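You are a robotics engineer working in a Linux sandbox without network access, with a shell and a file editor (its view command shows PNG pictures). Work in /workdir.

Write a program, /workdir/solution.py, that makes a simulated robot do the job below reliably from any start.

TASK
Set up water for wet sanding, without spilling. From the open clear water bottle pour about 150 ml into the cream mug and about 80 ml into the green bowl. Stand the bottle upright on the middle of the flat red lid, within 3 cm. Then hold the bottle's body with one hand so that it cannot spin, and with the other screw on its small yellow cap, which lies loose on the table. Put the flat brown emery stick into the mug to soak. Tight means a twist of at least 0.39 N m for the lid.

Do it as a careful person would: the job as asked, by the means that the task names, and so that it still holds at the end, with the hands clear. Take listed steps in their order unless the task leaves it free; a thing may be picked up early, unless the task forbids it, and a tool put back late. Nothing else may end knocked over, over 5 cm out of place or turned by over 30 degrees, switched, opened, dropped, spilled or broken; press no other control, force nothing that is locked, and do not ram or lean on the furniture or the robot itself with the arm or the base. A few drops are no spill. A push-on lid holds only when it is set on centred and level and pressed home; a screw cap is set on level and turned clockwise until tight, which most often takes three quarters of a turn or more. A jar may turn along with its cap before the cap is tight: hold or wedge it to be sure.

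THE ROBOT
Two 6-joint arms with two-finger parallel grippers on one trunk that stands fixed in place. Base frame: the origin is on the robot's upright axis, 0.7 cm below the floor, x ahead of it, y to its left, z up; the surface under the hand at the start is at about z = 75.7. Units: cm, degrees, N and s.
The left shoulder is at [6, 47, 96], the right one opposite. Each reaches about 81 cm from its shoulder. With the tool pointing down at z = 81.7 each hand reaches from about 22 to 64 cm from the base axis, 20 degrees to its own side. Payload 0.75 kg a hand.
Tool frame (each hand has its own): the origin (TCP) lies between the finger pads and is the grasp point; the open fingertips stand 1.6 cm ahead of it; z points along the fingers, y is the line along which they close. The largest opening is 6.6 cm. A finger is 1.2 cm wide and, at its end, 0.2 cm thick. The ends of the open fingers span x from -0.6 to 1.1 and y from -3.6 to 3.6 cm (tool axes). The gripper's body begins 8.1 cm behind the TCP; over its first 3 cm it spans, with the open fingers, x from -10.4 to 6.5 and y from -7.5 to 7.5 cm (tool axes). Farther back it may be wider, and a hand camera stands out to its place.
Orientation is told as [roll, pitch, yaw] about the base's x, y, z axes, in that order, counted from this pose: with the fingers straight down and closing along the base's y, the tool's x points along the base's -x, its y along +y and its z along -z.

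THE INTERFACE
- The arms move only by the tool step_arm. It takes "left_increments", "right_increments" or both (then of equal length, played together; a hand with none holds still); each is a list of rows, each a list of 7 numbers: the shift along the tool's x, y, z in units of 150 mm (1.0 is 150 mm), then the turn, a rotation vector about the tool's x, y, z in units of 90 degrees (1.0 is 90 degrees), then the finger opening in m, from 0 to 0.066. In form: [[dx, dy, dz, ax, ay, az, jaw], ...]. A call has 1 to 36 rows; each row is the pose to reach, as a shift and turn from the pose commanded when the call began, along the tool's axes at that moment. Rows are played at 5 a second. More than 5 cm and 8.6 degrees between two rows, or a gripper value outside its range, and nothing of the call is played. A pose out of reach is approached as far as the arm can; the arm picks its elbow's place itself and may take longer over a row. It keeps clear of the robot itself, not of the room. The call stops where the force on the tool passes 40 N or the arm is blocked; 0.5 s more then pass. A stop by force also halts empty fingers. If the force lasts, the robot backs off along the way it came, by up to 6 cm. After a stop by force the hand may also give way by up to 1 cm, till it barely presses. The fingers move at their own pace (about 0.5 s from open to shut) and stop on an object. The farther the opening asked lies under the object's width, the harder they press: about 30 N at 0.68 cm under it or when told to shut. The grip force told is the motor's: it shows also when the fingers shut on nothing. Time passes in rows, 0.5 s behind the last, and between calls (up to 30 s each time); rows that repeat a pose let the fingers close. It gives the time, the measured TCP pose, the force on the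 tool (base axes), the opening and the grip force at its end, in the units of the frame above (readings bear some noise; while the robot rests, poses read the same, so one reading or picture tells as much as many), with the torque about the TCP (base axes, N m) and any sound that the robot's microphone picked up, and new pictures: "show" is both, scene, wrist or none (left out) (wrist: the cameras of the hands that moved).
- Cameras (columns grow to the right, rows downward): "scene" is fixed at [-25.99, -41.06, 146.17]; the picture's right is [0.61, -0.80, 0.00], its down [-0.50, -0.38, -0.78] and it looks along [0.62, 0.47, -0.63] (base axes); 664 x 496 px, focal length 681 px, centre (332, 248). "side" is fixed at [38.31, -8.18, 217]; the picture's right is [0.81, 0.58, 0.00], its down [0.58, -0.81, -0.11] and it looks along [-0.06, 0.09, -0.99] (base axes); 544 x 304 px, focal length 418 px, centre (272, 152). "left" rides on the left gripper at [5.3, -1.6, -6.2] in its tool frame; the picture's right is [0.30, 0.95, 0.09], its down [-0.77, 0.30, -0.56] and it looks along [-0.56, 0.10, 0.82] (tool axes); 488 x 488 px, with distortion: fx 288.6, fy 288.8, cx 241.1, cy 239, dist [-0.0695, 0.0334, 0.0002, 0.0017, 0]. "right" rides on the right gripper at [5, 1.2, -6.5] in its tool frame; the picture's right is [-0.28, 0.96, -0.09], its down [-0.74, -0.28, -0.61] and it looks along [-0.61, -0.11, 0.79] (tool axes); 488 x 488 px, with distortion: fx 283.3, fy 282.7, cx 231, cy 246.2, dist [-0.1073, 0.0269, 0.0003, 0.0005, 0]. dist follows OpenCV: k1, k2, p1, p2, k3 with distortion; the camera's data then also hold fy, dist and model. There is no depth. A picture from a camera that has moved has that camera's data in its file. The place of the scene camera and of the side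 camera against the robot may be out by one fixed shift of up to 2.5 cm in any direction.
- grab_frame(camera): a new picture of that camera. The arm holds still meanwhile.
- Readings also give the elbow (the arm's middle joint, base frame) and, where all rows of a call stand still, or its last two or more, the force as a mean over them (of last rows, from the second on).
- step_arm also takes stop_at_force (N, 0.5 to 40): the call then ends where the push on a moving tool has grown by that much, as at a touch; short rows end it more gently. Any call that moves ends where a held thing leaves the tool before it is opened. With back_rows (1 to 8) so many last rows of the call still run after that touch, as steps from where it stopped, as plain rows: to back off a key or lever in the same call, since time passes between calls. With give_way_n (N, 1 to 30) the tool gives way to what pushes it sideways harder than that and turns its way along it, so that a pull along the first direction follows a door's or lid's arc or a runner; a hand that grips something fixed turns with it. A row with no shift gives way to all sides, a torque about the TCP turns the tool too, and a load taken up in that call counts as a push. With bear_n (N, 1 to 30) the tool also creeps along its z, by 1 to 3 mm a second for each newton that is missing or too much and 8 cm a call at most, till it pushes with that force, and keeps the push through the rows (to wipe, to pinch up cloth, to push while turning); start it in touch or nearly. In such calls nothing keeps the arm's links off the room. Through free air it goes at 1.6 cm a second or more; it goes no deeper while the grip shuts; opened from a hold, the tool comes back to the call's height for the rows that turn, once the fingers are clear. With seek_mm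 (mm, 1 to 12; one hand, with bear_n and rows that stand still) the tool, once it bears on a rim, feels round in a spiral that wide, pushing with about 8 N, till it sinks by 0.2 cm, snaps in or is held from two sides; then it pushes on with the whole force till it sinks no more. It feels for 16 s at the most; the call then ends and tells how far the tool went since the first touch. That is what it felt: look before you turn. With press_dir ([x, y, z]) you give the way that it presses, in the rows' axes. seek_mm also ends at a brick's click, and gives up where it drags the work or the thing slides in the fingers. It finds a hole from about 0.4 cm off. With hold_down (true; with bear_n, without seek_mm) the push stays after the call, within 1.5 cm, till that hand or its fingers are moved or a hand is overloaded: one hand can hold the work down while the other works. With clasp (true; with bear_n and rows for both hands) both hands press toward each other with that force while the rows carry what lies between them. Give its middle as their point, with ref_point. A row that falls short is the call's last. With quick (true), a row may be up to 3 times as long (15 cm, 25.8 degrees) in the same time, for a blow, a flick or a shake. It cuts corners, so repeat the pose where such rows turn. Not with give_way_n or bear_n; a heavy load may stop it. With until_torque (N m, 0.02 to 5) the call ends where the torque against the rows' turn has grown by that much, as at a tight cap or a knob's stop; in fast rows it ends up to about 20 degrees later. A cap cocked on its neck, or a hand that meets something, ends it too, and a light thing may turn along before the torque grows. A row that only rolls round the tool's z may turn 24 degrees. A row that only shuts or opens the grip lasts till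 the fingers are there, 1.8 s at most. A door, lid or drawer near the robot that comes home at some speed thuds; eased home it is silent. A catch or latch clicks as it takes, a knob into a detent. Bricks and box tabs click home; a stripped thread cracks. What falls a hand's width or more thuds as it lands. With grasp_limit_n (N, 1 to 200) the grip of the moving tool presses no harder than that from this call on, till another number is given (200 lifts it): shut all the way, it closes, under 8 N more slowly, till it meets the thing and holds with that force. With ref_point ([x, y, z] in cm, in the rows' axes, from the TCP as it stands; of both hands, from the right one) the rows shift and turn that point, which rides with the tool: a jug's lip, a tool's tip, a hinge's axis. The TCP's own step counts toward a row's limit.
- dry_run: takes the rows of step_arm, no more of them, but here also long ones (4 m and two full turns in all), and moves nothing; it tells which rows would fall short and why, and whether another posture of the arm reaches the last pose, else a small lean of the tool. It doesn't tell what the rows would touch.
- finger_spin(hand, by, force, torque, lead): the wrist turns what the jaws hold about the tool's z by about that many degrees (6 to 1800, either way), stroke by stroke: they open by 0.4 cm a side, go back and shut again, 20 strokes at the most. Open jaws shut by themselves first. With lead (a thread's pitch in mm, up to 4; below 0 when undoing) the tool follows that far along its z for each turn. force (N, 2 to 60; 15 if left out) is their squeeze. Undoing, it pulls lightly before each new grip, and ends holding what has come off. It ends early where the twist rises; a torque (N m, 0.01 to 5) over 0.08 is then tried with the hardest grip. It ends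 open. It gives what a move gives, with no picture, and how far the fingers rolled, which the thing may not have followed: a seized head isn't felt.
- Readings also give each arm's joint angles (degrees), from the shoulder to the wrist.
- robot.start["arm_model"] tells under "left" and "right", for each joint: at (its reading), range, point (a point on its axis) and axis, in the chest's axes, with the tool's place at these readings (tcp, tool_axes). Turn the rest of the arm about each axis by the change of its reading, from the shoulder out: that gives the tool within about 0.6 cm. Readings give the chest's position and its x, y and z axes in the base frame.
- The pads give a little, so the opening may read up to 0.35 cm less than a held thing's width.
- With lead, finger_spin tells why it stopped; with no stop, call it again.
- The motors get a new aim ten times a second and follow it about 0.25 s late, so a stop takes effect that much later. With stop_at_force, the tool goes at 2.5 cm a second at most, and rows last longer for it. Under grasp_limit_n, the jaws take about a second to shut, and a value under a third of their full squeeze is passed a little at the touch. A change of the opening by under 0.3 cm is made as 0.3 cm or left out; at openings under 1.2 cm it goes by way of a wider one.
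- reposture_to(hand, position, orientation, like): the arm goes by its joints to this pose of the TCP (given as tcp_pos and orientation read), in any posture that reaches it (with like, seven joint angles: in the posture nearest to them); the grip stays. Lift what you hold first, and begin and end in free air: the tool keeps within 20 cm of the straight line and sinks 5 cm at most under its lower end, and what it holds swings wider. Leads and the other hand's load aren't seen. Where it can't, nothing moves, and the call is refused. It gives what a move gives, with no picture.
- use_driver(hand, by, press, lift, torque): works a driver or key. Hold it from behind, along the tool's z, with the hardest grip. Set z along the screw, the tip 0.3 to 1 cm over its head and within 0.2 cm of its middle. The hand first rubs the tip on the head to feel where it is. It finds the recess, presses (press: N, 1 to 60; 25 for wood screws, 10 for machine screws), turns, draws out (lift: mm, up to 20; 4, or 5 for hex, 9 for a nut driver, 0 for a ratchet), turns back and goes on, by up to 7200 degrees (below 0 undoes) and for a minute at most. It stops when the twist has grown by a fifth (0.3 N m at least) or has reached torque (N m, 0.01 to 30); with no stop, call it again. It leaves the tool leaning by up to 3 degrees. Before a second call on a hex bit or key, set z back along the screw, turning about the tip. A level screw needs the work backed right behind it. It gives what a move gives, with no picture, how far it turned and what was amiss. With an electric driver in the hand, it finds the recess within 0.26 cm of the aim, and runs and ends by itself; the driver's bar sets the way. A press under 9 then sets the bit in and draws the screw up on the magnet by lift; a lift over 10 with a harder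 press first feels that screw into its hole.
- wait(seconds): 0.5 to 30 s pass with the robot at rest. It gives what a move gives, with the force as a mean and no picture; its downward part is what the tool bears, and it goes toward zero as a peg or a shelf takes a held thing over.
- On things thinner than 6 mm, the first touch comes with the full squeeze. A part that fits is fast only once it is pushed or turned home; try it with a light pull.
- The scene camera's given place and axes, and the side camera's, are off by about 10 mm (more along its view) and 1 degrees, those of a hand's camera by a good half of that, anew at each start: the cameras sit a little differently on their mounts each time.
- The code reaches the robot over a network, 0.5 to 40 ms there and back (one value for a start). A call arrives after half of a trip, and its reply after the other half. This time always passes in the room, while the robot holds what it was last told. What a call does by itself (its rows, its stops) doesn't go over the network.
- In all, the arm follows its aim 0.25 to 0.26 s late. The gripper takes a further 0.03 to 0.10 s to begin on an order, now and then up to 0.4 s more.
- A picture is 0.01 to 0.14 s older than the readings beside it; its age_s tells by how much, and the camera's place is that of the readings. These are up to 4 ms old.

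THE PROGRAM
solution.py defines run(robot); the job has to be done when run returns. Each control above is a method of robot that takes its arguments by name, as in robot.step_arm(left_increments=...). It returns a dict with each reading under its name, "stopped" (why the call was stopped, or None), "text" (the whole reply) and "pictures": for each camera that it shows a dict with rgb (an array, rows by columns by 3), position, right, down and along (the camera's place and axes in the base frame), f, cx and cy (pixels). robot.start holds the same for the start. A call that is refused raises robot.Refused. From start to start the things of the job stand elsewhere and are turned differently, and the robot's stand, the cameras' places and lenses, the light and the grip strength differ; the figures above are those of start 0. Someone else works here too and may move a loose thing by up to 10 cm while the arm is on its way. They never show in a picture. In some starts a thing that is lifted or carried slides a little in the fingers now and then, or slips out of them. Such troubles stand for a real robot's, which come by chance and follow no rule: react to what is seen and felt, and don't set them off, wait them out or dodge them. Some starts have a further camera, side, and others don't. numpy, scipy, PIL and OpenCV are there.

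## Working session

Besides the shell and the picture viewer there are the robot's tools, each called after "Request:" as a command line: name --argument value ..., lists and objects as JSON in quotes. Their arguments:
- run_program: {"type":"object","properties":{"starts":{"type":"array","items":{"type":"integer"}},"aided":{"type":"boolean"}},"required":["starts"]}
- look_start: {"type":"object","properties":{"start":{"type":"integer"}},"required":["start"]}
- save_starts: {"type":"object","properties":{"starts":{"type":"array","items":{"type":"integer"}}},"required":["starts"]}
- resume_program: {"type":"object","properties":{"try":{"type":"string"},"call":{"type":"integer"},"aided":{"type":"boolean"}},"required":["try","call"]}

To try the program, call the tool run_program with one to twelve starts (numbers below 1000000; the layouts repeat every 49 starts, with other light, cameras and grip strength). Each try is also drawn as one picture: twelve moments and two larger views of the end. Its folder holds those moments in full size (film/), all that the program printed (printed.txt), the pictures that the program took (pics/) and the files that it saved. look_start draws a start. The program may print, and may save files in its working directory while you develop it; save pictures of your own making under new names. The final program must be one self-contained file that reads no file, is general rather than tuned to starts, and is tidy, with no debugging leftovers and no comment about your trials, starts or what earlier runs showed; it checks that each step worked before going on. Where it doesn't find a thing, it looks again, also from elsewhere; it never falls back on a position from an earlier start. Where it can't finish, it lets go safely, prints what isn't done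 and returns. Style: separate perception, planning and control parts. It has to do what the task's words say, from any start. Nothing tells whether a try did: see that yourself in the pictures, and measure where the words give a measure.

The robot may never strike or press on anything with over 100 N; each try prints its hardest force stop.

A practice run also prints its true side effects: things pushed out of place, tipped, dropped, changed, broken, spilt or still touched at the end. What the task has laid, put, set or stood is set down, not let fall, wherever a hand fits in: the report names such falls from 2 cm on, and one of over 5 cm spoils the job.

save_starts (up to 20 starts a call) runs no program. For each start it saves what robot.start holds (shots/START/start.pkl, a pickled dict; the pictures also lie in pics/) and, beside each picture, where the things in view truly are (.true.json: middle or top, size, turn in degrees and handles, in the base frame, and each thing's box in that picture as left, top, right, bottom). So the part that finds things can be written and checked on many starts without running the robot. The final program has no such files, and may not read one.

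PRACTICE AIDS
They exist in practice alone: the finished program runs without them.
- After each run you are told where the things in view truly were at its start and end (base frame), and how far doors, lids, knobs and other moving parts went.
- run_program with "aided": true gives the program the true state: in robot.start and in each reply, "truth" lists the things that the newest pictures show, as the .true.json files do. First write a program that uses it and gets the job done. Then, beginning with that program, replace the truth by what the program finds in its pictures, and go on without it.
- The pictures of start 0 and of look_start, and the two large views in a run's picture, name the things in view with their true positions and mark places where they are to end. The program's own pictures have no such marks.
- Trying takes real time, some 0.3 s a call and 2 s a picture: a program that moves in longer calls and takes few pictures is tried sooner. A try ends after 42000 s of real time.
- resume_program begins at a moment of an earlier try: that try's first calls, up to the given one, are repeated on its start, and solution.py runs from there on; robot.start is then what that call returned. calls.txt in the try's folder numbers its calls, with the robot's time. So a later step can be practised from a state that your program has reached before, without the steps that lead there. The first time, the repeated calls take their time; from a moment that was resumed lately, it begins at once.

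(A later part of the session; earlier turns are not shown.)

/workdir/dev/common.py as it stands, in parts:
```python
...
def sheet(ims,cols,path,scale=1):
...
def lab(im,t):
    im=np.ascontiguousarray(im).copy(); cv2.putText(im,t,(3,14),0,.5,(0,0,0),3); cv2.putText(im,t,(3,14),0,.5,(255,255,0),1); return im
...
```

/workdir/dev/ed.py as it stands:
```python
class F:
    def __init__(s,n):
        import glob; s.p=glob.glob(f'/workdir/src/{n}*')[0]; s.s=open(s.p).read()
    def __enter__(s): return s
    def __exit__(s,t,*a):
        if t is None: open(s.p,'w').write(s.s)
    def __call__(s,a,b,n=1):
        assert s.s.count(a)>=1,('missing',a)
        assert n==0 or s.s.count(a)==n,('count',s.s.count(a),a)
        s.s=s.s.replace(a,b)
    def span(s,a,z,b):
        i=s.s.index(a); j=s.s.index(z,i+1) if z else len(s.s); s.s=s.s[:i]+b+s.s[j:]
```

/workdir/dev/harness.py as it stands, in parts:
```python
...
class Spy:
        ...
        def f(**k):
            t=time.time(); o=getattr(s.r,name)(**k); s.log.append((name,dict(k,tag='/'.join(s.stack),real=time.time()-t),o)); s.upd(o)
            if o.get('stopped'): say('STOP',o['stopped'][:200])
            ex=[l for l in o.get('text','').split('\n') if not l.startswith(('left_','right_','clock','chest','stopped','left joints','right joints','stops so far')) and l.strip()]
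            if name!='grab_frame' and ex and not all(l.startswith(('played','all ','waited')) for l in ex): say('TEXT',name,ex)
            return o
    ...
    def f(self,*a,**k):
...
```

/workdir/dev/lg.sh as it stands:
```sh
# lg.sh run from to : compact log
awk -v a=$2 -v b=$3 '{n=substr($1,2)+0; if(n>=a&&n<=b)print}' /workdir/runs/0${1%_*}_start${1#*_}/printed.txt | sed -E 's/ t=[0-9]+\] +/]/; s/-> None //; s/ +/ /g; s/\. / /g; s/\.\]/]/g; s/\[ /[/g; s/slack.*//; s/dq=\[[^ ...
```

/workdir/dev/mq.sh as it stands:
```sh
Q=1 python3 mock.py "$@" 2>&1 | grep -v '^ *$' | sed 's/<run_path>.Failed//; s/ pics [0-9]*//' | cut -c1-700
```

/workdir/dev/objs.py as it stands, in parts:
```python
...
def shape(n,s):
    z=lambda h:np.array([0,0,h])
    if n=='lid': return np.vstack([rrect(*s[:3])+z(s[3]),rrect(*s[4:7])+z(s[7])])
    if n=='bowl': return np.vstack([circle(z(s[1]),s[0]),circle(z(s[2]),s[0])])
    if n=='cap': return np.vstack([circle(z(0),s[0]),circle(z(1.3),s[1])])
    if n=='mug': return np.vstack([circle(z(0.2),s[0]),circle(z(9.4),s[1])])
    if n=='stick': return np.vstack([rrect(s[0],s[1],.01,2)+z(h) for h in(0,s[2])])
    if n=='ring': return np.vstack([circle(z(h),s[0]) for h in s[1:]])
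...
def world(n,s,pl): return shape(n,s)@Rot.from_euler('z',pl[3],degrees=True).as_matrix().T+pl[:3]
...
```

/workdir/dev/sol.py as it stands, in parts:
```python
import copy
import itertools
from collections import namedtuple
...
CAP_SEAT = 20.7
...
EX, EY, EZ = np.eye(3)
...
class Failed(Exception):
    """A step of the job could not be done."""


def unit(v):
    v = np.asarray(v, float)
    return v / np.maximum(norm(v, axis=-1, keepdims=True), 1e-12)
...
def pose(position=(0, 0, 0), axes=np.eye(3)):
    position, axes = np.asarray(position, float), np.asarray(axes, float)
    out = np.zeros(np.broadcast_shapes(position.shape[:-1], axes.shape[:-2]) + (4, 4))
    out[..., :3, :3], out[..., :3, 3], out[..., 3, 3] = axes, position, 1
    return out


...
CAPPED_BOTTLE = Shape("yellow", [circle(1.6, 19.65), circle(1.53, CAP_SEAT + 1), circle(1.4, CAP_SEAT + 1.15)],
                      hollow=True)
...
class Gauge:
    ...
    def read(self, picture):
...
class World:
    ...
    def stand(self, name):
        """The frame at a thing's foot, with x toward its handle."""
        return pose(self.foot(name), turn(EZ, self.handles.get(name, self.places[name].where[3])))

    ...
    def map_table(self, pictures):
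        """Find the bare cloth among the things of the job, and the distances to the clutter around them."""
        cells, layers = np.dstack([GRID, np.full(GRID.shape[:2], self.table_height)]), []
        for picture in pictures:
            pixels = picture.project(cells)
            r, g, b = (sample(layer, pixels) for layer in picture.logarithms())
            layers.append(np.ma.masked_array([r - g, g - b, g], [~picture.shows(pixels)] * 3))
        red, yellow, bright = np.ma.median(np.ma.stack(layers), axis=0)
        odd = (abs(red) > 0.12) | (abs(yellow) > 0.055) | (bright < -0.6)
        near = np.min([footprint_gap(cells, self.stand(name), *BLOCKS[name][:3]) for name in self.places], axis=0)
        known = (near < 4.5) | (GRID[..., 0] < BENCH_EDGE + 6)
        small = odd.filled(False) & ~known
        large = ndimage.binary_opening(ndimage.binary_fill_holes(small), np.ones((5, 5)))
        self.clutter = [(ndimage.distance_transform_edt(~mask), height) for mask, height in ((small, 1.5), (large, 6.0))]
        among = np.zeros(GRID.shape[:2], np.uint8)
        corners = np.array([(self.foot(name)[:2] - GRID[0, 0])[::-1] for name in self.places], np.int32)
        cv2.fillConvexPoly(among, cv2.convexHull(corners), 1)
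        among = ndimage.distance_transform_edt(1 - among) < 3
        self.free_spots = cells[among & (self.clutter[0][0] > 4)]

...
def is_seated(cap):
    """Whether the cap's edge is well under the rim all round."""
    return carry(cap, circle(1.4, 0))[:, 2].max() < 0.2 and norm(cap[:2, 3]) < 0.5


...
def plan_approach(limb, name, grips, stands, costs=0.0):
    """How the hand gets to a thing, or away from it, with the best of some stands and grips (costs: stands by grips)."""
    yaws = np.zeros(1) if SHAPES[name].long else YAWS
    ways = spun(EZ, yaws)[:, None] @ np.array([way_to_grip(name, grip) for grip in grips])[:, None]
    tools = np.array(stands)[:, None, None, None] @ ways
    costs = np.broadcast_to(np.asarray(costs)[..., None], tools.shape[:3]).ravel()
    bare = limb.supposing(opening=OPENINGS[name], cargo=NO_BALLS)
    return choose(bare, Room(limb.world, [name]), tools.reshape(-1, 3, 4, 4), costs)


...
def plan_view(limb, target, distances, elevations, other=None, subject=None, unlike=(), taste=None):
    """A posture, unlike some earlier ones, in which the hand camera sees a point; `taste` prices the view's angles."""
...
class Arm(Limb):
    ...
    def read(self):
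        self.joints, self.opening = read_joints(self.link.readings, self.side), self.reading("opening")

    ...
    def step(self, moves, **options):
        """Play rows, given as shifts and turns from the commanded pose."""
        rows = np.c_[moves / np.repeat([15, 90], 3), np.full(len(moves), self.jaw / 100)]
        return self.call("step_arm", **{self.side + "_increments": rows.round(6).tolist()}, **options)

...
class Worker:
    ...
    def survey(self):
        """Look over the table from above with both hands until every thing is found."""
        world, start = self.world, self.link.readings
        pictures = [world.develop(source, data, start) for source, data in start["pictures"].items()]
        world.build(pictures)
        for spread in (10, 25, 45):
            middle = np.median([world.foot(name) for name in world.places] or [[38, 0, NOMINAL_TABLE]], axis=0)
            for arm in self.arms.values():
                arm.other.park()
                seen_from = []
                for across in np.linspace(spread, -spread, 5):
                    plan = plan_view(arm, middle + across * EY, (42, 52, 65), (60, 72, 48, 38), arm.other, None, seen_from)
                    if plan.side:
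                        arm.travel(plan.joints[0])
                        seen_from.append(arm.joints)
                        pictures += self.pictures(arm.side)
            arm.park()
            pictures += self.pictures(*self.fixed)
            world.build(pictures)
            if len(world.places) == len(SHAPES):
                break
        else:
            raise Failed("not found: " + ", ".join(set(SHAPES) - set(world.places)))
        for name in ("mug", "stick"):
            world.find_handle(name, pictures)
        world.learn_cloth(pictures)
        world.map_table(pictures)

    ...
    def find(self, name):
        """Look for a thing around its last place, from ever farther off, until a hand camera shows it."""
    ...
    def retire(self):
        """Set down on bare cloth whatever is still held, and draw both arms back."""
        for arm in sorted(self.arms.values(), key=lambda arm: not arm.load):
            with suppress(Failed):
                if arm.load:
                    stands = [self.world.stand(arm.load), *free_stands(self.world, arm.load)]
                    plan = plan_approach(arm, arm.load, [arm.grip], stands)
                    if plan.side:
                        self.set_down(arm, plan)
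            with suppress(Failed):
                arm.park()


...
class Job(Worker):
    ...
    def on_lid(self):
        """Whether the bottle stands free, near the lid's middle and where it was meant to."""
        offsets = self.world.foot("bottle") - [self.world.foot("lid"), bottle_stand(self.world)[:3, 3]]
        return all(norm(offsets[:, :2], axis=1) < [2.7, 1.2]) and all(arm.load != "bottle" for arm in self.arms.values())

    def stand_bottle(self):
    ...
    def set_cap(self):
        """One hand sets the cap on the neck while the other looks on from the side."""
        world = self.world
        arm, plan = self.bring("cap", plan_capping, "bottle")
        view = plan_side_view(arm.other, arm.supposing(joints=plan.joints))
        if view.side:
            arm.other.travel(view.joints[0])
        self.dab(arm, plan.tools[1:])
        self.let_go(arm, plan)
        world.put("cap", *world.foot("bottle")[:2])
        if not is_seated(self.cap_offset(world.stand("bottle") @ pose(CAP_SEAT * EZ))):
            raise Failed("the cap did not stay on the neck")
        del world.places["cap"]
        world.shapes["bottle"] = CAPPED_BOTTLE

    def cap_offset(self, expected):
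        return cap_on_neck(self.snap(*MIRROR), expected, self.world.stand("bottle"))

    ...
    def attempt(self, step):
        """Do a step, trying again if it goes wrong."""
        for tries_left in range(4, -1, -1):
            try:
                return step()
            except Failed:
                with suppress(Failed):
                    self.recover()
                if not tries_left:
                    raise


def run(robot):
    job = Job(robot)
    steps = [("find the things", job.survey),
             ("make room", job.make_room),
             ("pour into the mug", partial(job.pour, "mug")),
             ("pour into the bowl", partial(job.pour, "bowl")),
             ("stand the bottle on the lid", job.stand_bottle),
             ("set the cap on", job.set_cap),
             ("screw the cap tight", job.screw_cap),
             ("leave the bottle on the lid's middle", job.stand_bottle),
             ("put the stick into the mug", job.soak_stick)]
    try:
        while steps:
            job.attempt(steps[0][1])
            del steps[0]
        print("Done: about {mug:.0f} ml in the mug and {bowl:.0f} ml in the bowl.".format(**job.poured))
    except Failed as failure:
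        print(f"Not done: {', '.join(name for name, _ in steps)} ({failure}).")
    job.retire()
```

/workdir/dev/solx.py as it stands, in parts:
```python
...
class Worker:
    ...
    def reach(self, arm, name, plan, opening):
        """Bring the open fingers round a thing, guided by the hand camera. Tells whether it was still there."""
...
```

```bash
cd /workdir/dev; cat > mk.sh <<'EOF'
#!/bin/sh
python3 -c "
import glob
P=[open(f).read().strip('\n') for f in sorted(glob.glob('/workdir/src/*.py'))]
open('/workdir/dev/sol.py','w').write(P[0]+'\n\n'+'\n\n\n'.join(P[1:])+'\n')"
[ -n "$1" ] && cat /workdir/dev/sol.py /workdir/dev/harness.py /workdir/dev/$1.py > /workdir/solution.py
exit 0
EOF
python3 - <<'EOF'
from ed import F
with F('00') as f:
    f('import copy\n','''"""Sets up water for wet sanding with two arms.

Water is poured from the bottle into the mug and the bowl, the bottle is stood on the red lid and capped, and the emery
stick is put into the mug.

Perception fits the things' outlines to pictures, and from these finds their places and the robot's own errors.
Planning chooses grips, views, postures and clear routes. Control plays them and checks each step.
"""

import copy
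''')
with F('30') as f:
    f('''        self.clutter = [(ndimage.distance_transform_edt(~mask), height) for mask, height in ((small, 1.5), (large, 6.0))]
''','''        self.clutter = [(ndimage.distance_transform_edt(~small), 1.5), (ndimage.distance_transform_edt(~large), 6.0)]
''')
with F('60') as f:
    f('"""How the hand gets to a thing, or away from it, with the best of some stands and grips (costs: stands by grips)."""','"""The hand\'s way to a thing, or away from it, for the best of some stands and grips (costs: stands by grips)."""')
with F('80') as f:
    f('''                    plan = plan_view(arm, middle + across * EY, (42, 52, 65), (60, 72, 48, 38), arm.other, None, seen_from)
''','''                    target = middle + across * EY
                    plan = plan_view(arm, target, (42, 52, 65), (60, 72, 48, 38), arm.other, unlike=seen_from)
''')
    f('with suppress(Failed):','with suppress(*MISHAPS):',2)
with F('10') as f:
    f('''    """A step of the job could not be done."""
''','''    """A step of the job could not be done."""


MISHAPS = (Failed, ValueError, cv2.error)
''')
with F('90') as f:
    f('''        return all(norm(offsets[:, :2], axis=1) < [2.7, 1.2]) and all(arm.load != "bottle" for arm in self.arms.values())
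''','''        held = any(arm.load == "bottle" for arm in self.arms.values())
        return not held and all(norm(offsets[:, :2], axis=1) < [2.7, 1.2])
''')
    f.span('''        if not is_seated(self.cap_offset(world.stand("bottle")''','\n    def cap_offset','''        with suppress(Failed):
            if is_seated(self.cap_offset(world.stand("bottle") @ pose(CAP_SEAT * EZ))):
                del world.places["cap"]
                world.shapes["bottle"] = CAPPED_BOTTLE
                return
        self.find("cap")
        raise Failed("the cap did not stay on the neck")
''')
    f('''            except Failed:
                with suppress(Failed):
''','''            except MISHAPS:
                with suppress(*MISHAPS):
''')
    f('except Failed as failure','except MISHAPS as failure')
EOF
sh mk.sh f0; cp sol.py sol031.py; sh mq.sh '[0,15,12,33]'
```

```text
0:486/149/80 15:490/150/79 12:476/142/76 33:488/153/79 
```

Request:
run_program --starts '[294,295,297,298,301,307,308,309,310,312,314,316]'

```text
start 294: the program ran to its end; ended at 655 s after 440 calls; force stops 0; side effects: none; picture: runs/031_start294/film.png
truly, at the start (base frame, cm): water bottle middle [39.0, -1.1, 86.4], turned -104.0 degrees; mug middle [36.8, 25.7, 80.5], turned 101.0 degrees; bowl middle [43.7, -20.9, 78.0], turned 14.0 degrees; lid middle [25.9, -11.3, 77.6], turned 84.0 degrees; emery stick middle [28.9, -26.6, 76.2], turned -163.0 degrees; lid middle [28.0, 0.2, 76.4], turned 97.0 degrees; cord lock button middle [52.3, 2.0, 76.3], slid to -0.0 (shut 0.0, open 0.4); springless cord lock middle [51.7, 16.2, 76.3], turned 58.0 degrees; cord lock middle [53.2, 2.7, 76.3], turned 34.0 degrees; cord lock button middle [53.1, 12.4, 76.3], slid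 to -0.0 (shut 0.0, open 0.4); blocked cord lock middle [53.8, 11.5, 76.3], turned -144.0 degrees; cord lock button middle [54.2, 9.5, 76.3], slid to -0.0 (shut 0.0, open 0.4); blocked cord lock middle [54.1, 6.0, 76.3], turned 143.0 degrees; bowl middle [59.6, -20.5, 78.0], turned 84.0 degrees
truly, at the end (base frame, cm): water bottle middle [26.9, -12.4, 88.7], turned 19.0 degrees; mug middle [36.8, 25.7, 80.5], turned 101.0 degrees; bowl middle [43.7, -20.9, 78.0], turned 14.0 degrees; lid middle [26.9, -11.4, 77.6], turned 84.0 degrees; emery stick middle [36.4, 22.6, 83.3], turned 62.0 degrees; lid middle [26.9, -12.4, 99.0], turned -105.0 degrees
truly, parts that move: cord lock button slides from 0 (shut) to 4 (open) mm: -0 at the start, -0 to -0 on the way, -0 at the end
                                                                                                                                                                                                                                                                                                                                                                                                                                                                                                                                                                                                                                                                                                                                                                                                                                                                                                                                                                                                                                                                                                                                                                                                                                                                                                                                                                                                                                                                                                                                                                                                                                                                  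                                                                                                                                                                                                                                                                                                                                                                                                                                                                                                                                                                                                                                                                                                                                                                                                                                                                                                                     [] [145, 80]

start 295: the program ran to its end; ended at 532 s after 353 calls; force stops 0; side effects: none; picture: runs/031_start295/film.png
truly, at the start (base frame, cm): water bottle middle [40.0, 5.6, 84.9], turned -105.0 degrees; mug middle [23.7, 19.5, 79.0], turned 159.0 degrees; bowl middle [45.5, -18.0, 76.5], turned 23.0 degrees; lid middle [27.9, -5.9, 76.1], turned 97.0 degrees; emery stick middle [27.9, -26.4, 74.7], turned 9.0 degrees; lid middle [27.6, 6.4, 74.9], turned 84.0 degrees; springless cord lock middle [48.3, 25.6, 74.8], turned 67.0 degrees; cord lock button middle [50.3, 22.1, 74.8], slid to -0.0 (shut 0.0, open 0.4); cord lock button middle [48.7, 26.6, 74.8], slid to -0.0 (shut 0.0, open 0.4); cord lock button middle [51.0, 11.7, 74.8], slid to -0.0 (shut 0.0, open 0.4); blocked cord lock middle [51.1, 21.3, 74.8], turned -135.0 degrees; cord lock button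 middle [51.8, 19.4, 74.8], slid to -0.0 (shut 0.0, open 0.4); blocked cord lock middle [52.2, 15.9, 74.8], turned 152.0 degrees; cord lock middle [51.9, 12.5, 74.8], turned 43.0 degrees; cord lock button middle [52.8, 16.9, 74.8], slid to -0.0 (shut 0.0, open 0.4); cord lock middle [52.8, 18.8, 74.8], turned -120.0 degrees
truly, at the end (base frame, cm): water bottle middle [27.7, -5.8, 87.1], turned 4.0 degrees; mug middle [23.7, 19.5, 79.0], turned 159.0 degrees; bowl middle [45.5, -18.0, 76.5], turned 23.0 degrees; lid middle [27.9, -5.9, 76.0], turned 97.0 degrees; emery stick middle [25.5, 20.5, 81.9], turned -101.0 degrees; lid middle [27.7, -5.8, 97.5], turned -142.0 degrees
truly, parts that move: cord lock button slides from 0 (shut) to 4 (open) mm: -0 at the start, -0 to -0 on the way, -0 at the end
                                                                                                                                                                                                                                                                                                                                                                                                                                                                                                                                                                                                                                                                                                                                                                                                                                                                                                                                                                                                                                                                                                                                                                                                                                                                                                                                                                                                                                                                                                                                                                                                                                      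                                                                                                                                                                                                                                                                                                                                                                                                                                                                                                                                                                                                                                                                                                                                                                                                                                                                                                                                                 [] [152, 80]

start 297: the program ran to its end; ended at 520 s after 349 calls; force stops 0; side effects: none; picture: runs/031_start297/film.png
truly, at the start (base frame, cm): water bottle middle [39.6, -4.2, 86.3], turned 47.0 degrees; mug middle [37.6, 9.5, 80.4], turned -134.0 degrees; bowl middle [48.0, -19.3, 77.9], turned -89.0 degrees; lid middle [27.2, -5.7, 77.5], turned 93.0 degrees; emery stick middle [31.0, -22.7, 76.2], turned -5.0 degrees; lid middle [27.1, 6.7, 76.3], turned 119.0 degrees; cord lock button middle [49.5, 12.5, 76.2], slid to -0.0 (shut 0.0, open 0.4); cord lock middle [50.3, 13.3, 76.2], turned 45.0 degrees; blocked cord lock middle [50.6, 16.7, 76.2], turned 154.0 degrees; cord lock button middle [51.1, 17.7, 76.2], slid to -0.0 (shut 0.0, open 0.4); blocked cord lock middle [49.3, 22.1, 76.2], turned -133.0 degrees; springless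 cord lock middle [46.3, 26.3, 76.2], turned 69.0 degrees; cord lock middle [51.0, 19.7, 76.2], turned -118.0 degrees; cord lock button middle [53.5, 16.2, 76.2], slid to -0.0 (shut 0.0, open 0.4); cord lock middle [54.6, 16.3, 76.2], turned -84.0 degrees; bowl middle [60.9, -8.3, 77.9], turned 94.0 degrees
truly, at the end (base frame, cm): water bottle middle [27.4, -5.8, 88.6], turned 99.0 degrees; mug middle [37.6, 9.5, 80.4], turned -134.0 degrees; bowl middle [48.0, -19.3, 77.9], turned -89.0 degrees; lid middle [27.2, -5.7, 77.5], turned 93.0 degrees; emery stick middle [38.8, 12.3, 83.3], turned -91.0 degrees
truly, parts that move: cord lock button slides from 0 (shut) to 4 (open) mm: -0 at the start, -0 to -0 on the way, -0 at the end
                                                                                                                                                                                                                                                                                                                                                                                                                                                                                                                                                                                                                                                                                                                                                                                                                                                                                                                                                                                                                                                                                                                                                                                                                                                                                                                                                                                                                                                                                                                                                                                                                                                                                                            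                                                                                                                                                                                                                                                                                                                                                                                                                                                                                                                                                                                                                                                                                                                                                                                                                                                                           [] [149, 77]

start 298: the program ran to its end; ended at 567 s after 393 calls; force stops 0; side effects: none; picture: runs/031_start298/film.png
truly, at the start (base frame, cm): water bottle middle [42.3, 2.0, 86.3], turned -45.0 degrees; mug middle [33.8, 29.3, 80.4], turned -116.0 degrees; bowl middle [50.4, -13.6, 77.9], turned -102.0 degrees; lid middle [30.6, -2.0, 77.5], turned 103.0 degrees; emery stick middle [36.5, -20.4, 76.2], turned -57.0 degrees; lid middle [31.3, 9.8, 76.3], turned 129.0 degrees; springless cord lock middle [49.6, 30.5, 76.2], turned 71.0 degrees; cord lock button middle [50.0, 31.6, 76.2], slid to -0.0 (shut 0.0, open 0.4); cord lock button middle [51.8, 27.2, 76.2], slid to -0.0 (shut 0.0, open 0.4); blocked cord lock middle [52.7, 26.4, 76.2], turned -131.0 degrees; cord lock button middle [53.5, 24.6, 76.2], slid to -0.0 (shut 0.0, open 0.4); cord lock button middle [53.2, 16.8, 76.2], slid to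 -0.0 (shut 0.0, open 0.4); blocked cord lock middle [54.2, 21.1, 76.2], turned 156.0 degrees; cord lock middle [54.5, 24.1, 76.2], turned -116.0 degrees; cord lock button middle [54.6, 22.1, 76.2], slid to -0.0 (shut 0.0, open 0.4); cord lock middle [54.0, 17.7, 76.2], turned 47.0 degrees
truly, at the end (base frame, cm): water bottle middle [31.1, -2.7, 88.6], turned -63.0 degrees; mug middle [33.8, 29.3, 80.4], turned -116.0 degrees; bowl middle [50.4, -13.6, 77.9], turned -102.0 degrees; lid middle [30.6, -2.1, 77.5], turned 103.0 degrees; emery stick middle [34.5, 32.5, 83.3], turned -87.0 degrees; lid middle [31.1, -2.7, 99.0], turned -123.0 degrees
truly, parts that move: cord lock button slides from 0 (shut) to 4 (open) mm: -0 at the start, -0 to -0 on the way, -0 at the end
                                                                                                                                                                                                                                                                                                                                                                                                                                                                                                                                                                                                                                                                                                                                                                                                                                                                                                                                                                                                                                                                                                                                                                                                                                                                                                                                                                                                                                                                                                                                                                                                                                                                    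                                                                                                                                                                                                                                                                                                                                                                                                                                                                                                                                                                                                                                                                                                                                                                                                                                                                                                                   [] [149, 85]

start 301: the program ran to its end; ended at 518 s after 359 calls; force stops 0; side effects: none; picture: runs/031_start301/film.png
truly, at the start (base frame, cm): water bottle middle [40.7, 9.5, 85.8], turned 50.0 degrees; mug middle [40.1, 22.4, 79.9], turned 138.0 degrees; bowl middle [45.8, -8.3, 77.4], turned 100.0 degrees; lid middle [28.4, -1.8, 77.0], turned 95.0 degrees; emery stick middle [31.8, -19.2, 75.6], turned 134.0 degrees; lid middle [29.1, 9.7, 75.8], turned 142.0 degrees; cord lock button middle [51.6, 16.5, 75.7], slid to -0.0 (shut 0.0, open 0.4); springless cord lock middle [48.3, 30.2, 75.7], turned 70.0 degrees; cord lock button middle [50.4, 26.9, 75.7], slid to -0.0 (shut 0.0, open 0.4); cord lock middle [52.4, 17.3, 75.7], turned 46.0 degrees; blocked cord lock middle [52.6, 20.8, 75.7], turned 155.0 degrees; blocked cord lock middle [51.2, 26.1, 75.7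], turned -133.0 degrees; cord lock button middle [52.0, 24.2, 75.7], slid to -0.0 (shut 0.0, open 0.4); cord lock button middle [53.1, 21.8, 75.7], slid to -0.0 (shut 0.0, open 0.4); cord lock middle [53.0, 23.7, 75.7], turned -118.0 degrees; cord lock button middle [55.5, 20.2, 75.7], slid to -0.0 (shut 0.0, open 0.4)
truly, at the end (base frame, cm): water bottle middle [28.6, -2.3, 88.1], turned 70.0 degrees; mug middle [40.1, 22.4, 79.9], turned 138.0 degrees; bowl middle [45.8, -8.3, 77.4], turned 100.0 degrees; lid middle [28.4, -1.7, 77.0], turned 95.0 degrees; emery stick middle [41.0, 19.7, 82.7], turned 77.0 degrees; lid middle [28.6, -2.3, 98.5], turned -92.0 degrees
truly, parts that move: cord lock button slides from 0 (shut) to 4 (open) mm: -0 at the start, -0 to -0 on the way, -0 at the end
                                                                                                                                                                                                                                                                                                                                                                                                                                                                                                                                                                                                                                                                                                                                                                                                                                                                                                                                                                                                                                                                                                                                                                                                                                                                                                                                                                                                                                                                                                                                                                                                                                            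                                                                                                                                                                                                                                                                                                                                                                                                                                                                                                                                                                                                                                                                                                                                                                                                                                                                                                                                           [] [150, 88]

start 307: the program ran to its end; ended at 517 s after 353 calls; force stops 0; side effects: none; picture: runs/031_start307/film.png
truly, at the start (base frame, cm): water bottle middle [42.8, 3.6, 84.7], turned -6.0 degrees; mug middle [44.3, 22.1, 78.8], turned -172.0 degrees; bowl middle [48.9, -16.2, 76.3], turned 109.0 degrees; lid middle [30.1, -3.1, 75.9], turned 88.0 degrees; emery stick middle [27.7, -18.4, 74.5], turned 161.0 degrees; lid middle [31.2, 8.5, 74.7], turned 116.0 degrees; springless cord lock middle [53.5, 26.4, 74.6], turned 63.0 degrees; bowl middle [64.5, -9.5, 76.3], turned 88.0 degrees; blocked cord lock middle [56.0, 21.9, 74.6], turned -139.0 degrees; cord lock middle [56.2, 13.0, 74.6], turned 39.0 degrees; blocked cord lock middle [56.8, 16.4, 74.6], turned 148.0 degrees; cord lock middle [57.5, 19.3, 74.6], turned -124.0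 degrees
truly, at the end (base frame, cm): water bottle middle [30.3, -3.4, 86.9], turned 6.0 degrees; mug middle [44.3, 22.1, 78.8], turned -172.0 degrees; bowl middle [48.9, -16.2, 76.3], turned 109.0 degrees; lid middle [30.1, -3.1, 75.8], turned 88.0 degrees; emery stick middle [45.9, 20.8, 81.6], turned 82.0 degrees
truly, parts that move: cord lock button slides from 0 (shut) to 4 (open) mm: -0 at the start, -0 to -0 on the way, -0 at the end
                                                                                                                                                                                                                                                                                                                                                                                                                                                                                                                                                                                                                                                                                                                                                                                                                                                                                                                                                                                                                                                                                                                                                                                                                                                                                                                                                                                                                                                                                                                                                                                                                                                                                                                                                                                                                                                                                                                                                                                                                         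                                                                                                                                                                                                                                                                                                                                                                                                                                                                                                                                                              [] [148, 76]

start 308: the program ran to its end; ended at 536 s after 386 calls; force stops 0; side effects: none; picture: runs/031_start308/film.png
truly, at the start (base frame, cm): water bottle middle [37.3, 8.5, 86.0], turned 86.0 degrees; mug middle [32.0, 24.4, 80.1], turned 86.0 degrees; bowl middle [46.7, -3.3, 77.6], turned 97.0 degrees; lid middle [27.7, 1.1, 77.2], turned 97.0 degrees; emery stick middle [28.6, -16.0, 75.9], turned 52.0 degrees; lid middle [28.0, 13.1, 76.0], turned 146.0 degrees; springless cord lock middle [46.6, 33.6, 75.9], turned 71.0 degrees; cord lock button middle [48.8, 30.3, 75.9], slid to -0.0 (shut 0.0, open 0.4); blocked cord lock middle [49.7, 29.6, 75.9], turned -131.0 degrees; cord lock button middle [50.5, 27.7, 75.9], slid to -0.0 (shut 0.0, open 0.4); blocked cord lock middle [51.2, 24.3, 75.9], turned 156.0 degrees; cord lock middle [51.5, 27.2, 75.9], turned -116.0 degrees; cord lock button middle [50.3, 20.0, 75.9], slid to -0.0 (shut 0.0, open 0.4); cord lock middle [51.1, 20.8, 75.9], turned 47.0 degrees; cord lock button middle [52.8, 31.7, 75.9], slid to -0.0 (shut 0.0, open 0.4); cord lock middle [53.1, 32.8, 75.9], turned -16.0 degrees
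truly, at the end (base frame, cm): water bottle middle [27.9, 1.2, 88.3], turned -68.0 degrees; mug middle [32.0, 24.4, 80.1], turned 86.0 degrees; bowl middle [46.7, -3.3, 77.6], turned 97.0 degrees; lid middle [27.6, 1.1, 77.2], turned 97.0 degrees; emery stick middle [30.7, 21.4, 83.0], turned 43.0 degrees; lid middle [27.9, 1.2, 98.7], turned -156.0 degrees
truly, parts that move: cord lock button slides from 0 (shut) to 4 (open) mm: -0 at the start, -0 to -0 on the way, -0 at the end
                                                                                                                                                                                                                                                                                                                                                                                                                                                                                                                                                                                                                                                                                                                                                                                                                                                                                                                                                                                                                                                                                                                                                                                                                                                                                                                                                                                                                                                                                                                                                                                                                                                                                                                                                                                                                                                                                                                                                                                 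                                                                                                                                                                                                                                                                                                                                                                                                                                                    ["332 soak_stick()d('stopped in row 8 (right hand): the held thing left ", "349 soak_stick()d('stopped in row 6 (right hand): the held thing left "] [142, 80]

start 309: the program ran to its end; ended at 573 s after 404 calls; force stops 0; side effects: none; picture: runs/031_start309/film.png
truly, at the start (base frame, cm): water bottle middle [42.8, 1.5, 86.3], turned 13.0 degrees; mug middle [33.8, 16.6, 80.4], turned 26.0 degrees; bowl middle [45.9, -10.7, 77.9], turned 89.0 degrees; lid middle [28.8, -3.6, 77.5], turned 91.0 degrees; emery stick middle [32.9, -18.9, 76.1], turned -16.0 degrees; lid middle [30.7, 7.8, 76.3], turned 70.0 degrees; cord lock button middle [54.3, 11.0, 76.2], slid to -0.0 (shut 0.0, open 0.4); springless cord lock middle [53.3, 25.1, 76.2], turned 60.0 degrees; cord lock button middle [54.9, 21.4, 76.2], slid to -0.0 (shut 0.0, open 0.4); cord lock middle [55.2, 11.6, 76.2], turned 36.0 degrees; blocked cord lock middle [56.0, 15.0, 76.2], turned 145.0 degrees; blocked cord lock middle [55.6, 20.5, 76.2], turned -142.0 degrees; cord lock button middle [56.0, 18.5, 76.2], slid to -0.0 (shut 0.0, open 0.4); cord lock button middle [53.9, 26.1, 76.2], slid to -0.0 (shut 0.0, open 0.4); cord lock button middle [56.7, 15.9, 76.2], slid to -0.0 (shut 0.0, open 0.4); cord lock middle [56.9, 17.8, 76.2],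 turned -127.0 degrees
truly, at the end (base frame, cm): water bottle middle [29.0, -3.6, 88.6], turned 72.0 degrees; mug middle [33.8, 16.6, 80.4], turned 26.0 degrees; bowl middle [45.9, -10.7, 77.9], turned 89.0 degrees; lid middle [28.7, -3.6, 77.5], turned 91.0 degrees; emery stick middle [33.4, 16.9, 83.3], turned -129.0 degrees; lid middle [29.0, -3.6, 98.9], turned 81.0 degrees
truly, parts that move: cord lock button slides from 0 (shut) to 4 (open) mm: -0 at the start, -0 to -0 on the way, -0 at the end
                                                                                                                                                                                                                                                                                                                                                                                                                                                                                                                                                                                                                                                                                                                                                                                                                                                                                                                                                                                                                                                                                                                                                                                                                                                                                                                                                                                                                                                                                                                                                                                                                                                                                                                                                                                                                                                                                                                                                       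                                                                                                                                                                                                                                                                                                                                                                                                                                                                                                                                                                                                                                [] [148, 82]

start 310: the program ran to its end; ended at 564 s after 384 calls; force stops 0; side effects: none; picture: runs/031_start310/film.png
truly, at the start (base frame, cm): water bottle middle [48.7, 6.6, 86.3], turned 28.0 degrees; mug middle [47.7, 18.6, 80.4], turned -103.0 degrees; bowl middle [49.5, -7.0, 77.9], turned 68.0 degrees; lid middle [33.0, 1.4, 77.5], turned 86.0 degrees; emery stick middle [31.0, -12.4, 76.1], turned -20.0 degrees; lid middle [34.6, 12.6, 76.3], turned 72.0 degrees; springless cord lock middle [56.5, 30.5, 76.2], turned 62.0 degrees; cord lock button middle [58.2, 26.9, 76.2], slid to -0.0 (shut 0.0, open 0.4); cord lock button middle [57.9, 16.5, 76.2], slid to -0.0 (shut 0.0, open 0.4); cord lock button middle [57.0, 31.5, 76.2], slid to -0.0 (shut 0.0, open 0.4); blocked cord lock middle [58.9, 26.0, 76.2], turned -141.0 degrees; cord lock button middle [59.4, 24.0, 76.2], slid to -0.0 (shut 0.0, open 0.4); cord lock middle [58.8, 17.2, 76.2], turned 38.0 degrees; blocked cord lock middle [59.5, 20.5, 76.2], turned 147.0 degrees; cord lock button middle [60.2, 21.5, 76.2], slid to -0.0 (shut 0.0, open 0.4); cord lock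 middle [60.3, 23.4, 76.2], turned -126.0 degrees
truly, at the end (base frame, cm): water bottle middle [32.9, 2.5, 88.6], turned 28.0 degrees; mug middle [47.7, 18.6, 80.4], turned -103.0 degrees; bowl middle [49.5, -7.0, 77.9], turned 68.0 degrees; lid middle [33.0, 1.2, 77.5], turned 86.0 degrees; emery stick middle [48.5, 18.8, 83.3], turned 99.0 degrees
truly, parts that move: cord lock button slides from 0 (shut) to 4 (open) mm: -0 at the start, -0 to -0 on the way, -0 at the end
                                                                                                                                                                                                                                                                                                                                                                                                                                                                                                                                                                                                                                                                                                                                                                                                                                                                                                                                                                                                                                                                                                                                                                                                                                                                                                                                                                                                                                                                                                                                                                                                                                                                                                                                                                                                                                                                                                                                                                                   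                                                                                                                                                                                                                                                                                                                                                                                                                                                                                                                                                                                                    [] [156, 82]

start 312: the program ran to its end; ended at 563 s after 396 calls; force stops 0; side effects: none; picture: runs/031_start312/film.png
truly, at the start (base frame, cm): water bottle middle [45.0, 6.3, 86.0], turned -132.0 degrees; mug middle [28.6, 26.4, 80.1], turned -174.0 degrees; bowl middle [48.1, -9.5, 77.6], turned 78.0 degrees; lid middle [29.8, -1.8, 77.2], turned 81.0 degrees; emery stick middle [37.2, -19.2, 75.9], turned 75.0 degrees; lid middle [31.8, 10.3, 76.0], turned 33.0 degrees
truly, at the end (base frame, cm): water bottle middle [29.0, -2.8, 88.3], turned -162.0 degrees; mug middle [28.6, 26.4, 80.1], turned -174.0 degrees; bowl middle [46.7, -9.5, 77.6], turned 80.0 degrees; lid middle [29.7, -2.0, 77.2], turned 81.0 degrees; emery stick middle [29.8, 25.1, 82.9], turned 72.0 degrees; lid middle [29.0, -2.8, 98.7], turned 173.0 degrees
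truly, parts that move: cord lock button slides from 0 (shut) to 4 (open) mm: -0 at the start, -0 to -0 on the way, -0 at the end
                                                                                                                                                                                                                                                                                                                                                                                                                                                                                                                                                                                                                                                                                                                                                                                                                                                                                                                                                                                                                                                                                                                                                                                                                                                                                                                                                                                                                                                                                                                                                                                                                                                                                                                                                                                                                                                                                                                                                                                                                                                                                                                                                                                                                                                                                                                                                              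                                                                                                                                                                                                                         [] [149, 80]

start 314: the program ran to its end; ended at 611 s after 437 calls; force stops 0; side effects: none; picture: runs/031_start314/film.png
truly, at the start (base frame, cm): water bottle middle [39.2, 8.8, 86.4], turned -47.0 degrees; mug middle [35.3, 22.5, 80.5], turned -83.0 degrees; bowl middle [41.7, -14.1, 78.0], turned 86.0 degrees; lid middle [24.9, -5.8, 77.6], turned 93.0 degrees; emery stick middle [27.3, -22.5, 76.3], turned -13.0 degrees; lid middle [25.3, 7.2, 76.4], turned 47.0 degrees; springless cord lock middle [47.1, 24.8, 76.3], turned 63.0 degrees; cord lock button middle [48.9, 10.8, 76.3], slid to -0.0 (shut 0.0, open 0.4); cord lock button middle [48.8, 21.2, 76.3], slid to -0.0 (shut 0.0, open 0.4); blocked cord lock middle [49.6, 20.4, 76.3], turned -139.0 degrees; cord lock middle [49.8, 11.5, 76.3], turned 39.0 degrees; cord lock button middle [50.2, 18.4, 76.3], slid to -0.0 (shut 0.0, open 0.4); blocked cord lock middle [50.4, 14.9, 76.3], turned 148.0 degrees; cord lock button middle [47.6, 25.8, 76.3], slid to -0.0 (shut 0.0, open 0.4); cord lock middle [51.1, 17.8, 76.3], turned -124.0 degrees; cord lock button middle [53.2, 14.1, 76.3], slid to -0.0 (shut 0.0, open 0.4)
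truly, at the end (base frame, cm): water bottle middle [24.3, -5.6, 88.8], turned -66.0 degrees; mug middle [35.3, 22.5, 80.5], turned -83.0 degrees; bowl middle [41.7, -14.1, 78.0], turned 86.0 degrees; lid middle [24.9, -5.8, 77.6], turned 93.0 degrees; emery stick middle [35.1, 25.9, 83.4], turned -93.0 degrees
truly, parts that move: cord lock button slides from 0 (shut) to 4 (open) mm: -0 at the start, -0 to -0 on the way, -0 at the end
                                                                                                                                                                                                                                                                                                                                                                                                                                                                                                                                                                                                                                                                                                                                                                                                                                                                                                                                                                                                                                                                                                                                                                                                                                                                                                                                                                                                                                                                                                                                                                                                                                                                                                                                                                                                                                                                                                                                                                                                                                 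                                                                                                                                                                                                                                                                                                                                                                                                                                                                                                                                                      [] [155, 87]

start 316: the program ran to its end; ended at 486 s after 343 calls; force stops 0; side effects: none; picture: runs/031_start316/film.png
truly, at the start (base frame, cm): water bottle middle [43.5, 8.1, 85.2], turned 35.0 degrees; mug middle [24.5, 24.9, 79.3], turned -60.0 degrees; bowl middle [56.8, 2.8, 76.8], turned 145.0 degrees; lid middle [37.5, -2.1, 76.4], turned 129.0 degrees; emery stick middle [47.2, -15.4, 75.0], turned -113.0 degrees; lid middle [31.8, 7.3, 75.2], turned 151.0 degrees; cord lock button middle [46.5, 26.0, 75.1], slid to -0.0 (shut 0.0, open 0.4); springless cord lock middle [36.0, 35.5, 75.1], turned 104.0 degrees; cord lock button middle [39.7, 33.9, 75.1], slid to -0.0 (shut 0.0, open 0.4); cord lock middle [46.7, 27.2, 75.1], turned 80.0 degrees; blocked cord lock middle [44.9, 30.1, 75.1], turned -171.0 degrees; blocked cord lock middle [40.8, 33.7, 75.1], turned -98.0 degrees; cord lock button middle [42.5, 32.7, 75.1], slid to -0.0 (shut 0.0, open 0.4); cord lock button middle [35.7, 36.6, 75.1], slid to -0.0 (shut 0.0, open 0.4); cord lock button middle [44.8, 31.3, 75.1], slid to -0.0 (shut 0.0, open 0.4); cord lock middle [43.6, 32.8, 75.1], turned -83.0 degrees
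truly, at the end (base frame, cm): water bottle middle [37.8, -2.6, 87.4], turned 13.0 degrees; mug middle [24.5, 24.9, 79.3], turned -60.0 degrees; bowl middle [56.8, 2.8, 76.8], turned 145.0 degrees; lid middle [37.5, -2.1, 76.3], turned 129.0 degrees; emery stick middle [23.6, 28.0, 82.1], turned -92.0 degrees; lid middle [37.8, -2.6, 97.8], turned -107.0 degrees
truly, parts that move: cord lock button slides from 0 (shut) to 4 (open) mm: -0 at the start, -0 to -0 on the way, -0 at the end
                                                                                                                                                                                                                                                                                                                                                                                                                                                                                                                                                                                                                                                                                                                                                                                                                                                                                                                                                                                                                                                                                                                                                                                                                                                                                                                                                                                                                                                                                                                                                                                                                                                                                                                                                                                                                                                                                                                                                                            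                                                                                                                                                                                                                                                                                                                                                                                                                                                                                                                                                                                                           [] [152, 87]
```

```bash
cd /workdir/dev; cat > ends.py <<'EOF'
import sys,glob,cv2,numpy as np
from common import sheet,lab
ims=[]
for d in sorted(glob.glob(f'/workdir/runs/{sys.argv[1]}_*')):
    im=cv2.imread(sorted(glob.glob(d+'/film/*'))[-1])[:,:,::-1]; h,w=im.shape[:2]
    ims.append(lab(cv2.resize(im[int(h*.33):int(h*.95),int(w*.1):int(w*.9)],(380,220),interpolation=cv2.INTER_AREA),d.split('start')[-1]))
sheet(ims,4,'/tmp/a.png')
EOF
python3 ends.py 031; cd ../runs; for d in 031*; do echo -n "${d#*start}: dabs $(($(grep -c 'cap_offset' $d/printed.txt)-2)) "; grep -E "stroke\(" $d/printed.txt | sed -E 's/.* -> \(([-0-9]+)[.0-9]*,(.)[a-z]*\).*/\1\2/' | tr '\n' ' '; grep -c "reach(.*False" $d/printed.txt; done; cd ../dev; sh lg.sh 31_308 318 368 'set_jaw\([3-6]|take|bring|travel' | cut -c1-150
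```

```text
294: dabs 3 59F 59F 59F 59F 12T 14T 1
295: dabs 1 59F 59F 59F 59F 14T 8T 0
297: dabs 1 59F 59F 59F 59F 14T 10T 0
298: dabs 1 59F 59F 59F 59F 12T 12T 0
301: dabs 1 60F 59F 59F 59F 12T 9T 0
307: dabs 1 59F 59F 59F 59F 13T 12T 0
308: dabs 1 59F 58F 59F 59F 15T 10T 0
309: dabs 6 59F 59F 59F 59F 12T 9T 0
310: dabs 1 59F 59F 59F 59F 12T 13T 0
312: dabs 3 59F 59F 59F 59F 13T 9T 0
314: dabs 1 59F 59F 59F 59F 12T 8T 1
316: dabs 1 59F 59F 59F 59F 14T 13T 0
[318]r line([36.5 -18.6 78.4]) err=[-0 -0.07 0.05] [0.1 0 0 ] q=[51 29 109 -27 41 -80] F=[0.7, 3.5, 6.5] jaw=1.71 16.7 
[319]r line([36.5 -18.6 77 ]) err=[0.2 0.07 0.03] [0.2 -0.4 0.1] q=[51 31 108 -28 39 -78] F=[-8.3, -11.2, 5.8] jaw=1.71 17.3 
[319]let_go(right)
[321]r line([35.9 -18.1 79.9]) err=[-0.1 -0.11 -0.32] [-0.4 0.4 0.1] q=[52 27 108 -26 43 -80] F=[7.0, 7.7, -10.1] jaw=3.61 0.1 
[322]r line([34.2 -17.2 85.6]) err=[0.04 0.07 -0.03] [0.1 -0.3 0.1] q=[55 19 107 -23 52 -81] F=[0.1, -0.7, -9.8] jaw=3.61 0.1 
[322]pick_up(stick, (8.0 right #3))
[322]reach(right, stick, (8.0 right #3), 3.60)
[326]glance(right, stick) -> True bottle [27.1 1.6 77.6] sc10si6; 
[327]r line([39.1 -19.9 79.5]) err=[0.18 0.13 0.02] [0 0 -0.3] q=[26 42 86 30 73 42] F=[4.1, 0.5, 4.8] jaw=3.61 0.0 
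[328]glance(right, stick) -> True bottle [27.1 1.6 77.6] sc10si6; 
[329]r line([39 -19.9 79.4]) err=[0.05 0.03 -0.04] [-0 0.1 -0.1] q=[26 42 87 29 73 42] F=[16.1, 8.4, -6.7] jaw=3.61 0.0 
[330]r line([37.5 -19.1 76.9]) err=[-0.14 -0.01 0.12] [0.1 -0.1 -0.1] q=[28 43 90 31 68 40] F=[3.7, 1.6, 5.4] jaw=3.61 0.1 
[330]reach(right, stick, (8.0 right #3), 3.60) -> True 
[331]r set_jaw(0, 5) q=[28 43 90 31 68 40] F=[-1.6, -1.7, 6.2] jaw=1.71 19.3 
[331]grasp(right, stick) grip [5.97 0 1.82] 
[332]STOP stopped in row 8 (right hand): the held thing left the tool; the commanded pose is now the measured one
[332]r line([37.3 -19.1 84 ]) RAISED Stopped('stopped in row 8 (right hand): the held thing left the tool; the commanded pose is now the measured one'
[332]pick_up(stick, (8.0 right #3)) RAISED Stopped('stopped in row 8 (right hand): the held thing left the tool; the commanded pose is now the measure
[332]soak_stick() RAISED Stopped('stopped in row 8 (right hand): the held thing left the tool; the commanded pose is now the measured one')
[332]recover()
[334]r line([37.2 -19.1 87.6]) err=[0.25 0.16 0.78] [0.8 -1.2 0 ] q=[28 30 89 29 80 47] F=[-0.9, -0.1, -9.2] jaw=6.57 0.1 
[334]find(stick)
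[338]find(stick) bottle [27.1 1.6 77.6] ; 
[338]soak_stick()
[338]pick_up(stick, (7.6 right #3))
[338]reach(right, stick, (7.6 right #3), 3.60)
[343]glance(right, stick) -> True bottle [27.1 1.6 77.6] sc10si6; 
[344]r line([39.2 -20.4 79.5]) err=[-0.01 0.06 0.28] [0.2 -0.2 -0 ] q=[26 41 87 29 73 41] F=[3.7, 0.5, 5.4] jaw=3.57 0.1 
[345]glance(right, stick) -> True bottle [27.1 1.6 77.6] sc10si6; 
[346]r line([39.2 -20.4 79.5]) err=[-0.08 0.05 -0.01] [0.1 0.1 -0.1] q=[26 42 87 29 73 41] F=[-15.7, -7.0, 3.9] jaw=3.57 0.1 
[347]r line([37.7 -19.6 77 ]) err=[0.07 -0.05 -0.02] [0.2 0.1 -0.2] q=[27 43 90 31 69 40] F=[4.2, 2.2, 5.7] jaw=3.57 0.0 
[347]reach(right, stick, (7.6 right #3), 3.60) -> True 
[348]r set_jaw(0, 5) q=[27 44 90 31 69 40] F=[-0.7, -0.3, 3.8] jaw=1.71 19.1 
[348]grasp(right, stick) grip [6.13 0 1.63] 
[349]STOP stopped in row 6 (right hand): the held thing left the tool; the commanded pose is now the measured one
[349]r line([37.7 -19.6 83.8]) RAISED Stopped('stopped in row 6 (right hand): the held thing left the tool; the commanded pose is now the measured one
[349]pick_up(stick, (7.6 right #3)) RAISED Stopped('stopped in row 6 (right hand): the held thing left the tool; the commanded pose is now the measure
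[349]soak_stick() RAISED Stopped('stopped in row 6 (right hand): the held thing left the tool; the commanded pose is now the measured one')
[349]recover()
[351]r line([37.6 -19.7 85.4]) err=[0.3 0.06 0.74] [0.3 -1.2 -0 ] q=[27 32 89 28 79 46] F=[-1.3, 0.6, -8.8] jaw=6.57 0.0 
[351]find(stick)
[355]find(stick) bottle [27.1 1.6 77.6] ; 
[355]soak_stick()
[355]pick_up(stick, (7.6 right #3))
[355]reach(right, stick, (7.6 right #3), 3.60)
[360]glance(right, stick) -> True bottle [27.1 1.6 77.6] sc10si6; 
[361]r line([39.2 -20.6 79.5]) err=[0.01 0.09 0.02] [0.1 -0.1 0.2] q=[26 41 87 29 73 41] F=[3.9, 0.9, 6.4] jaw=3.57 0.1 
[362]glance(right, stick) -> True bottle [27.1 1.6 77.6] sc10si6; 
[363]r line([39.2 -20.7 79.5]) err=[0.17 -0.01 0.08] [0.1 -0.2 -0.2] q=[25 41 88 29 73 41] F=[11.5, 5.2, -4.5] jaw=3.57 0.1 
[364]r line([37.7 -19.8 77 ]) err=[0.05 0.01 -0.02] [-0 0.1 -0.5] q=[27 43 90 31 68 40] F=[3.2, 0.5, 5.7] jaw=3.57 0.1 
[364]reach(right, stick, (7.6 right #3), 3.60) -> True 
[365]r set_jaw(0, 5) q=[27 43 90 31 68 40] F=[-0.6, -0.2, 5.0] jaw=1.71 19.5 
[365]grasp(right, stick) grip [6.07 0 1.7 ] 
[366]r line([37.7 -19.8 83.9]) err=[-0.12 0.04 -0.2 ] [-0.1 0.5 0.3] q=[27 35 90 30 76 44] F=[3.4, 2.2, -8.8] jaw=1.71 19.5 
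```

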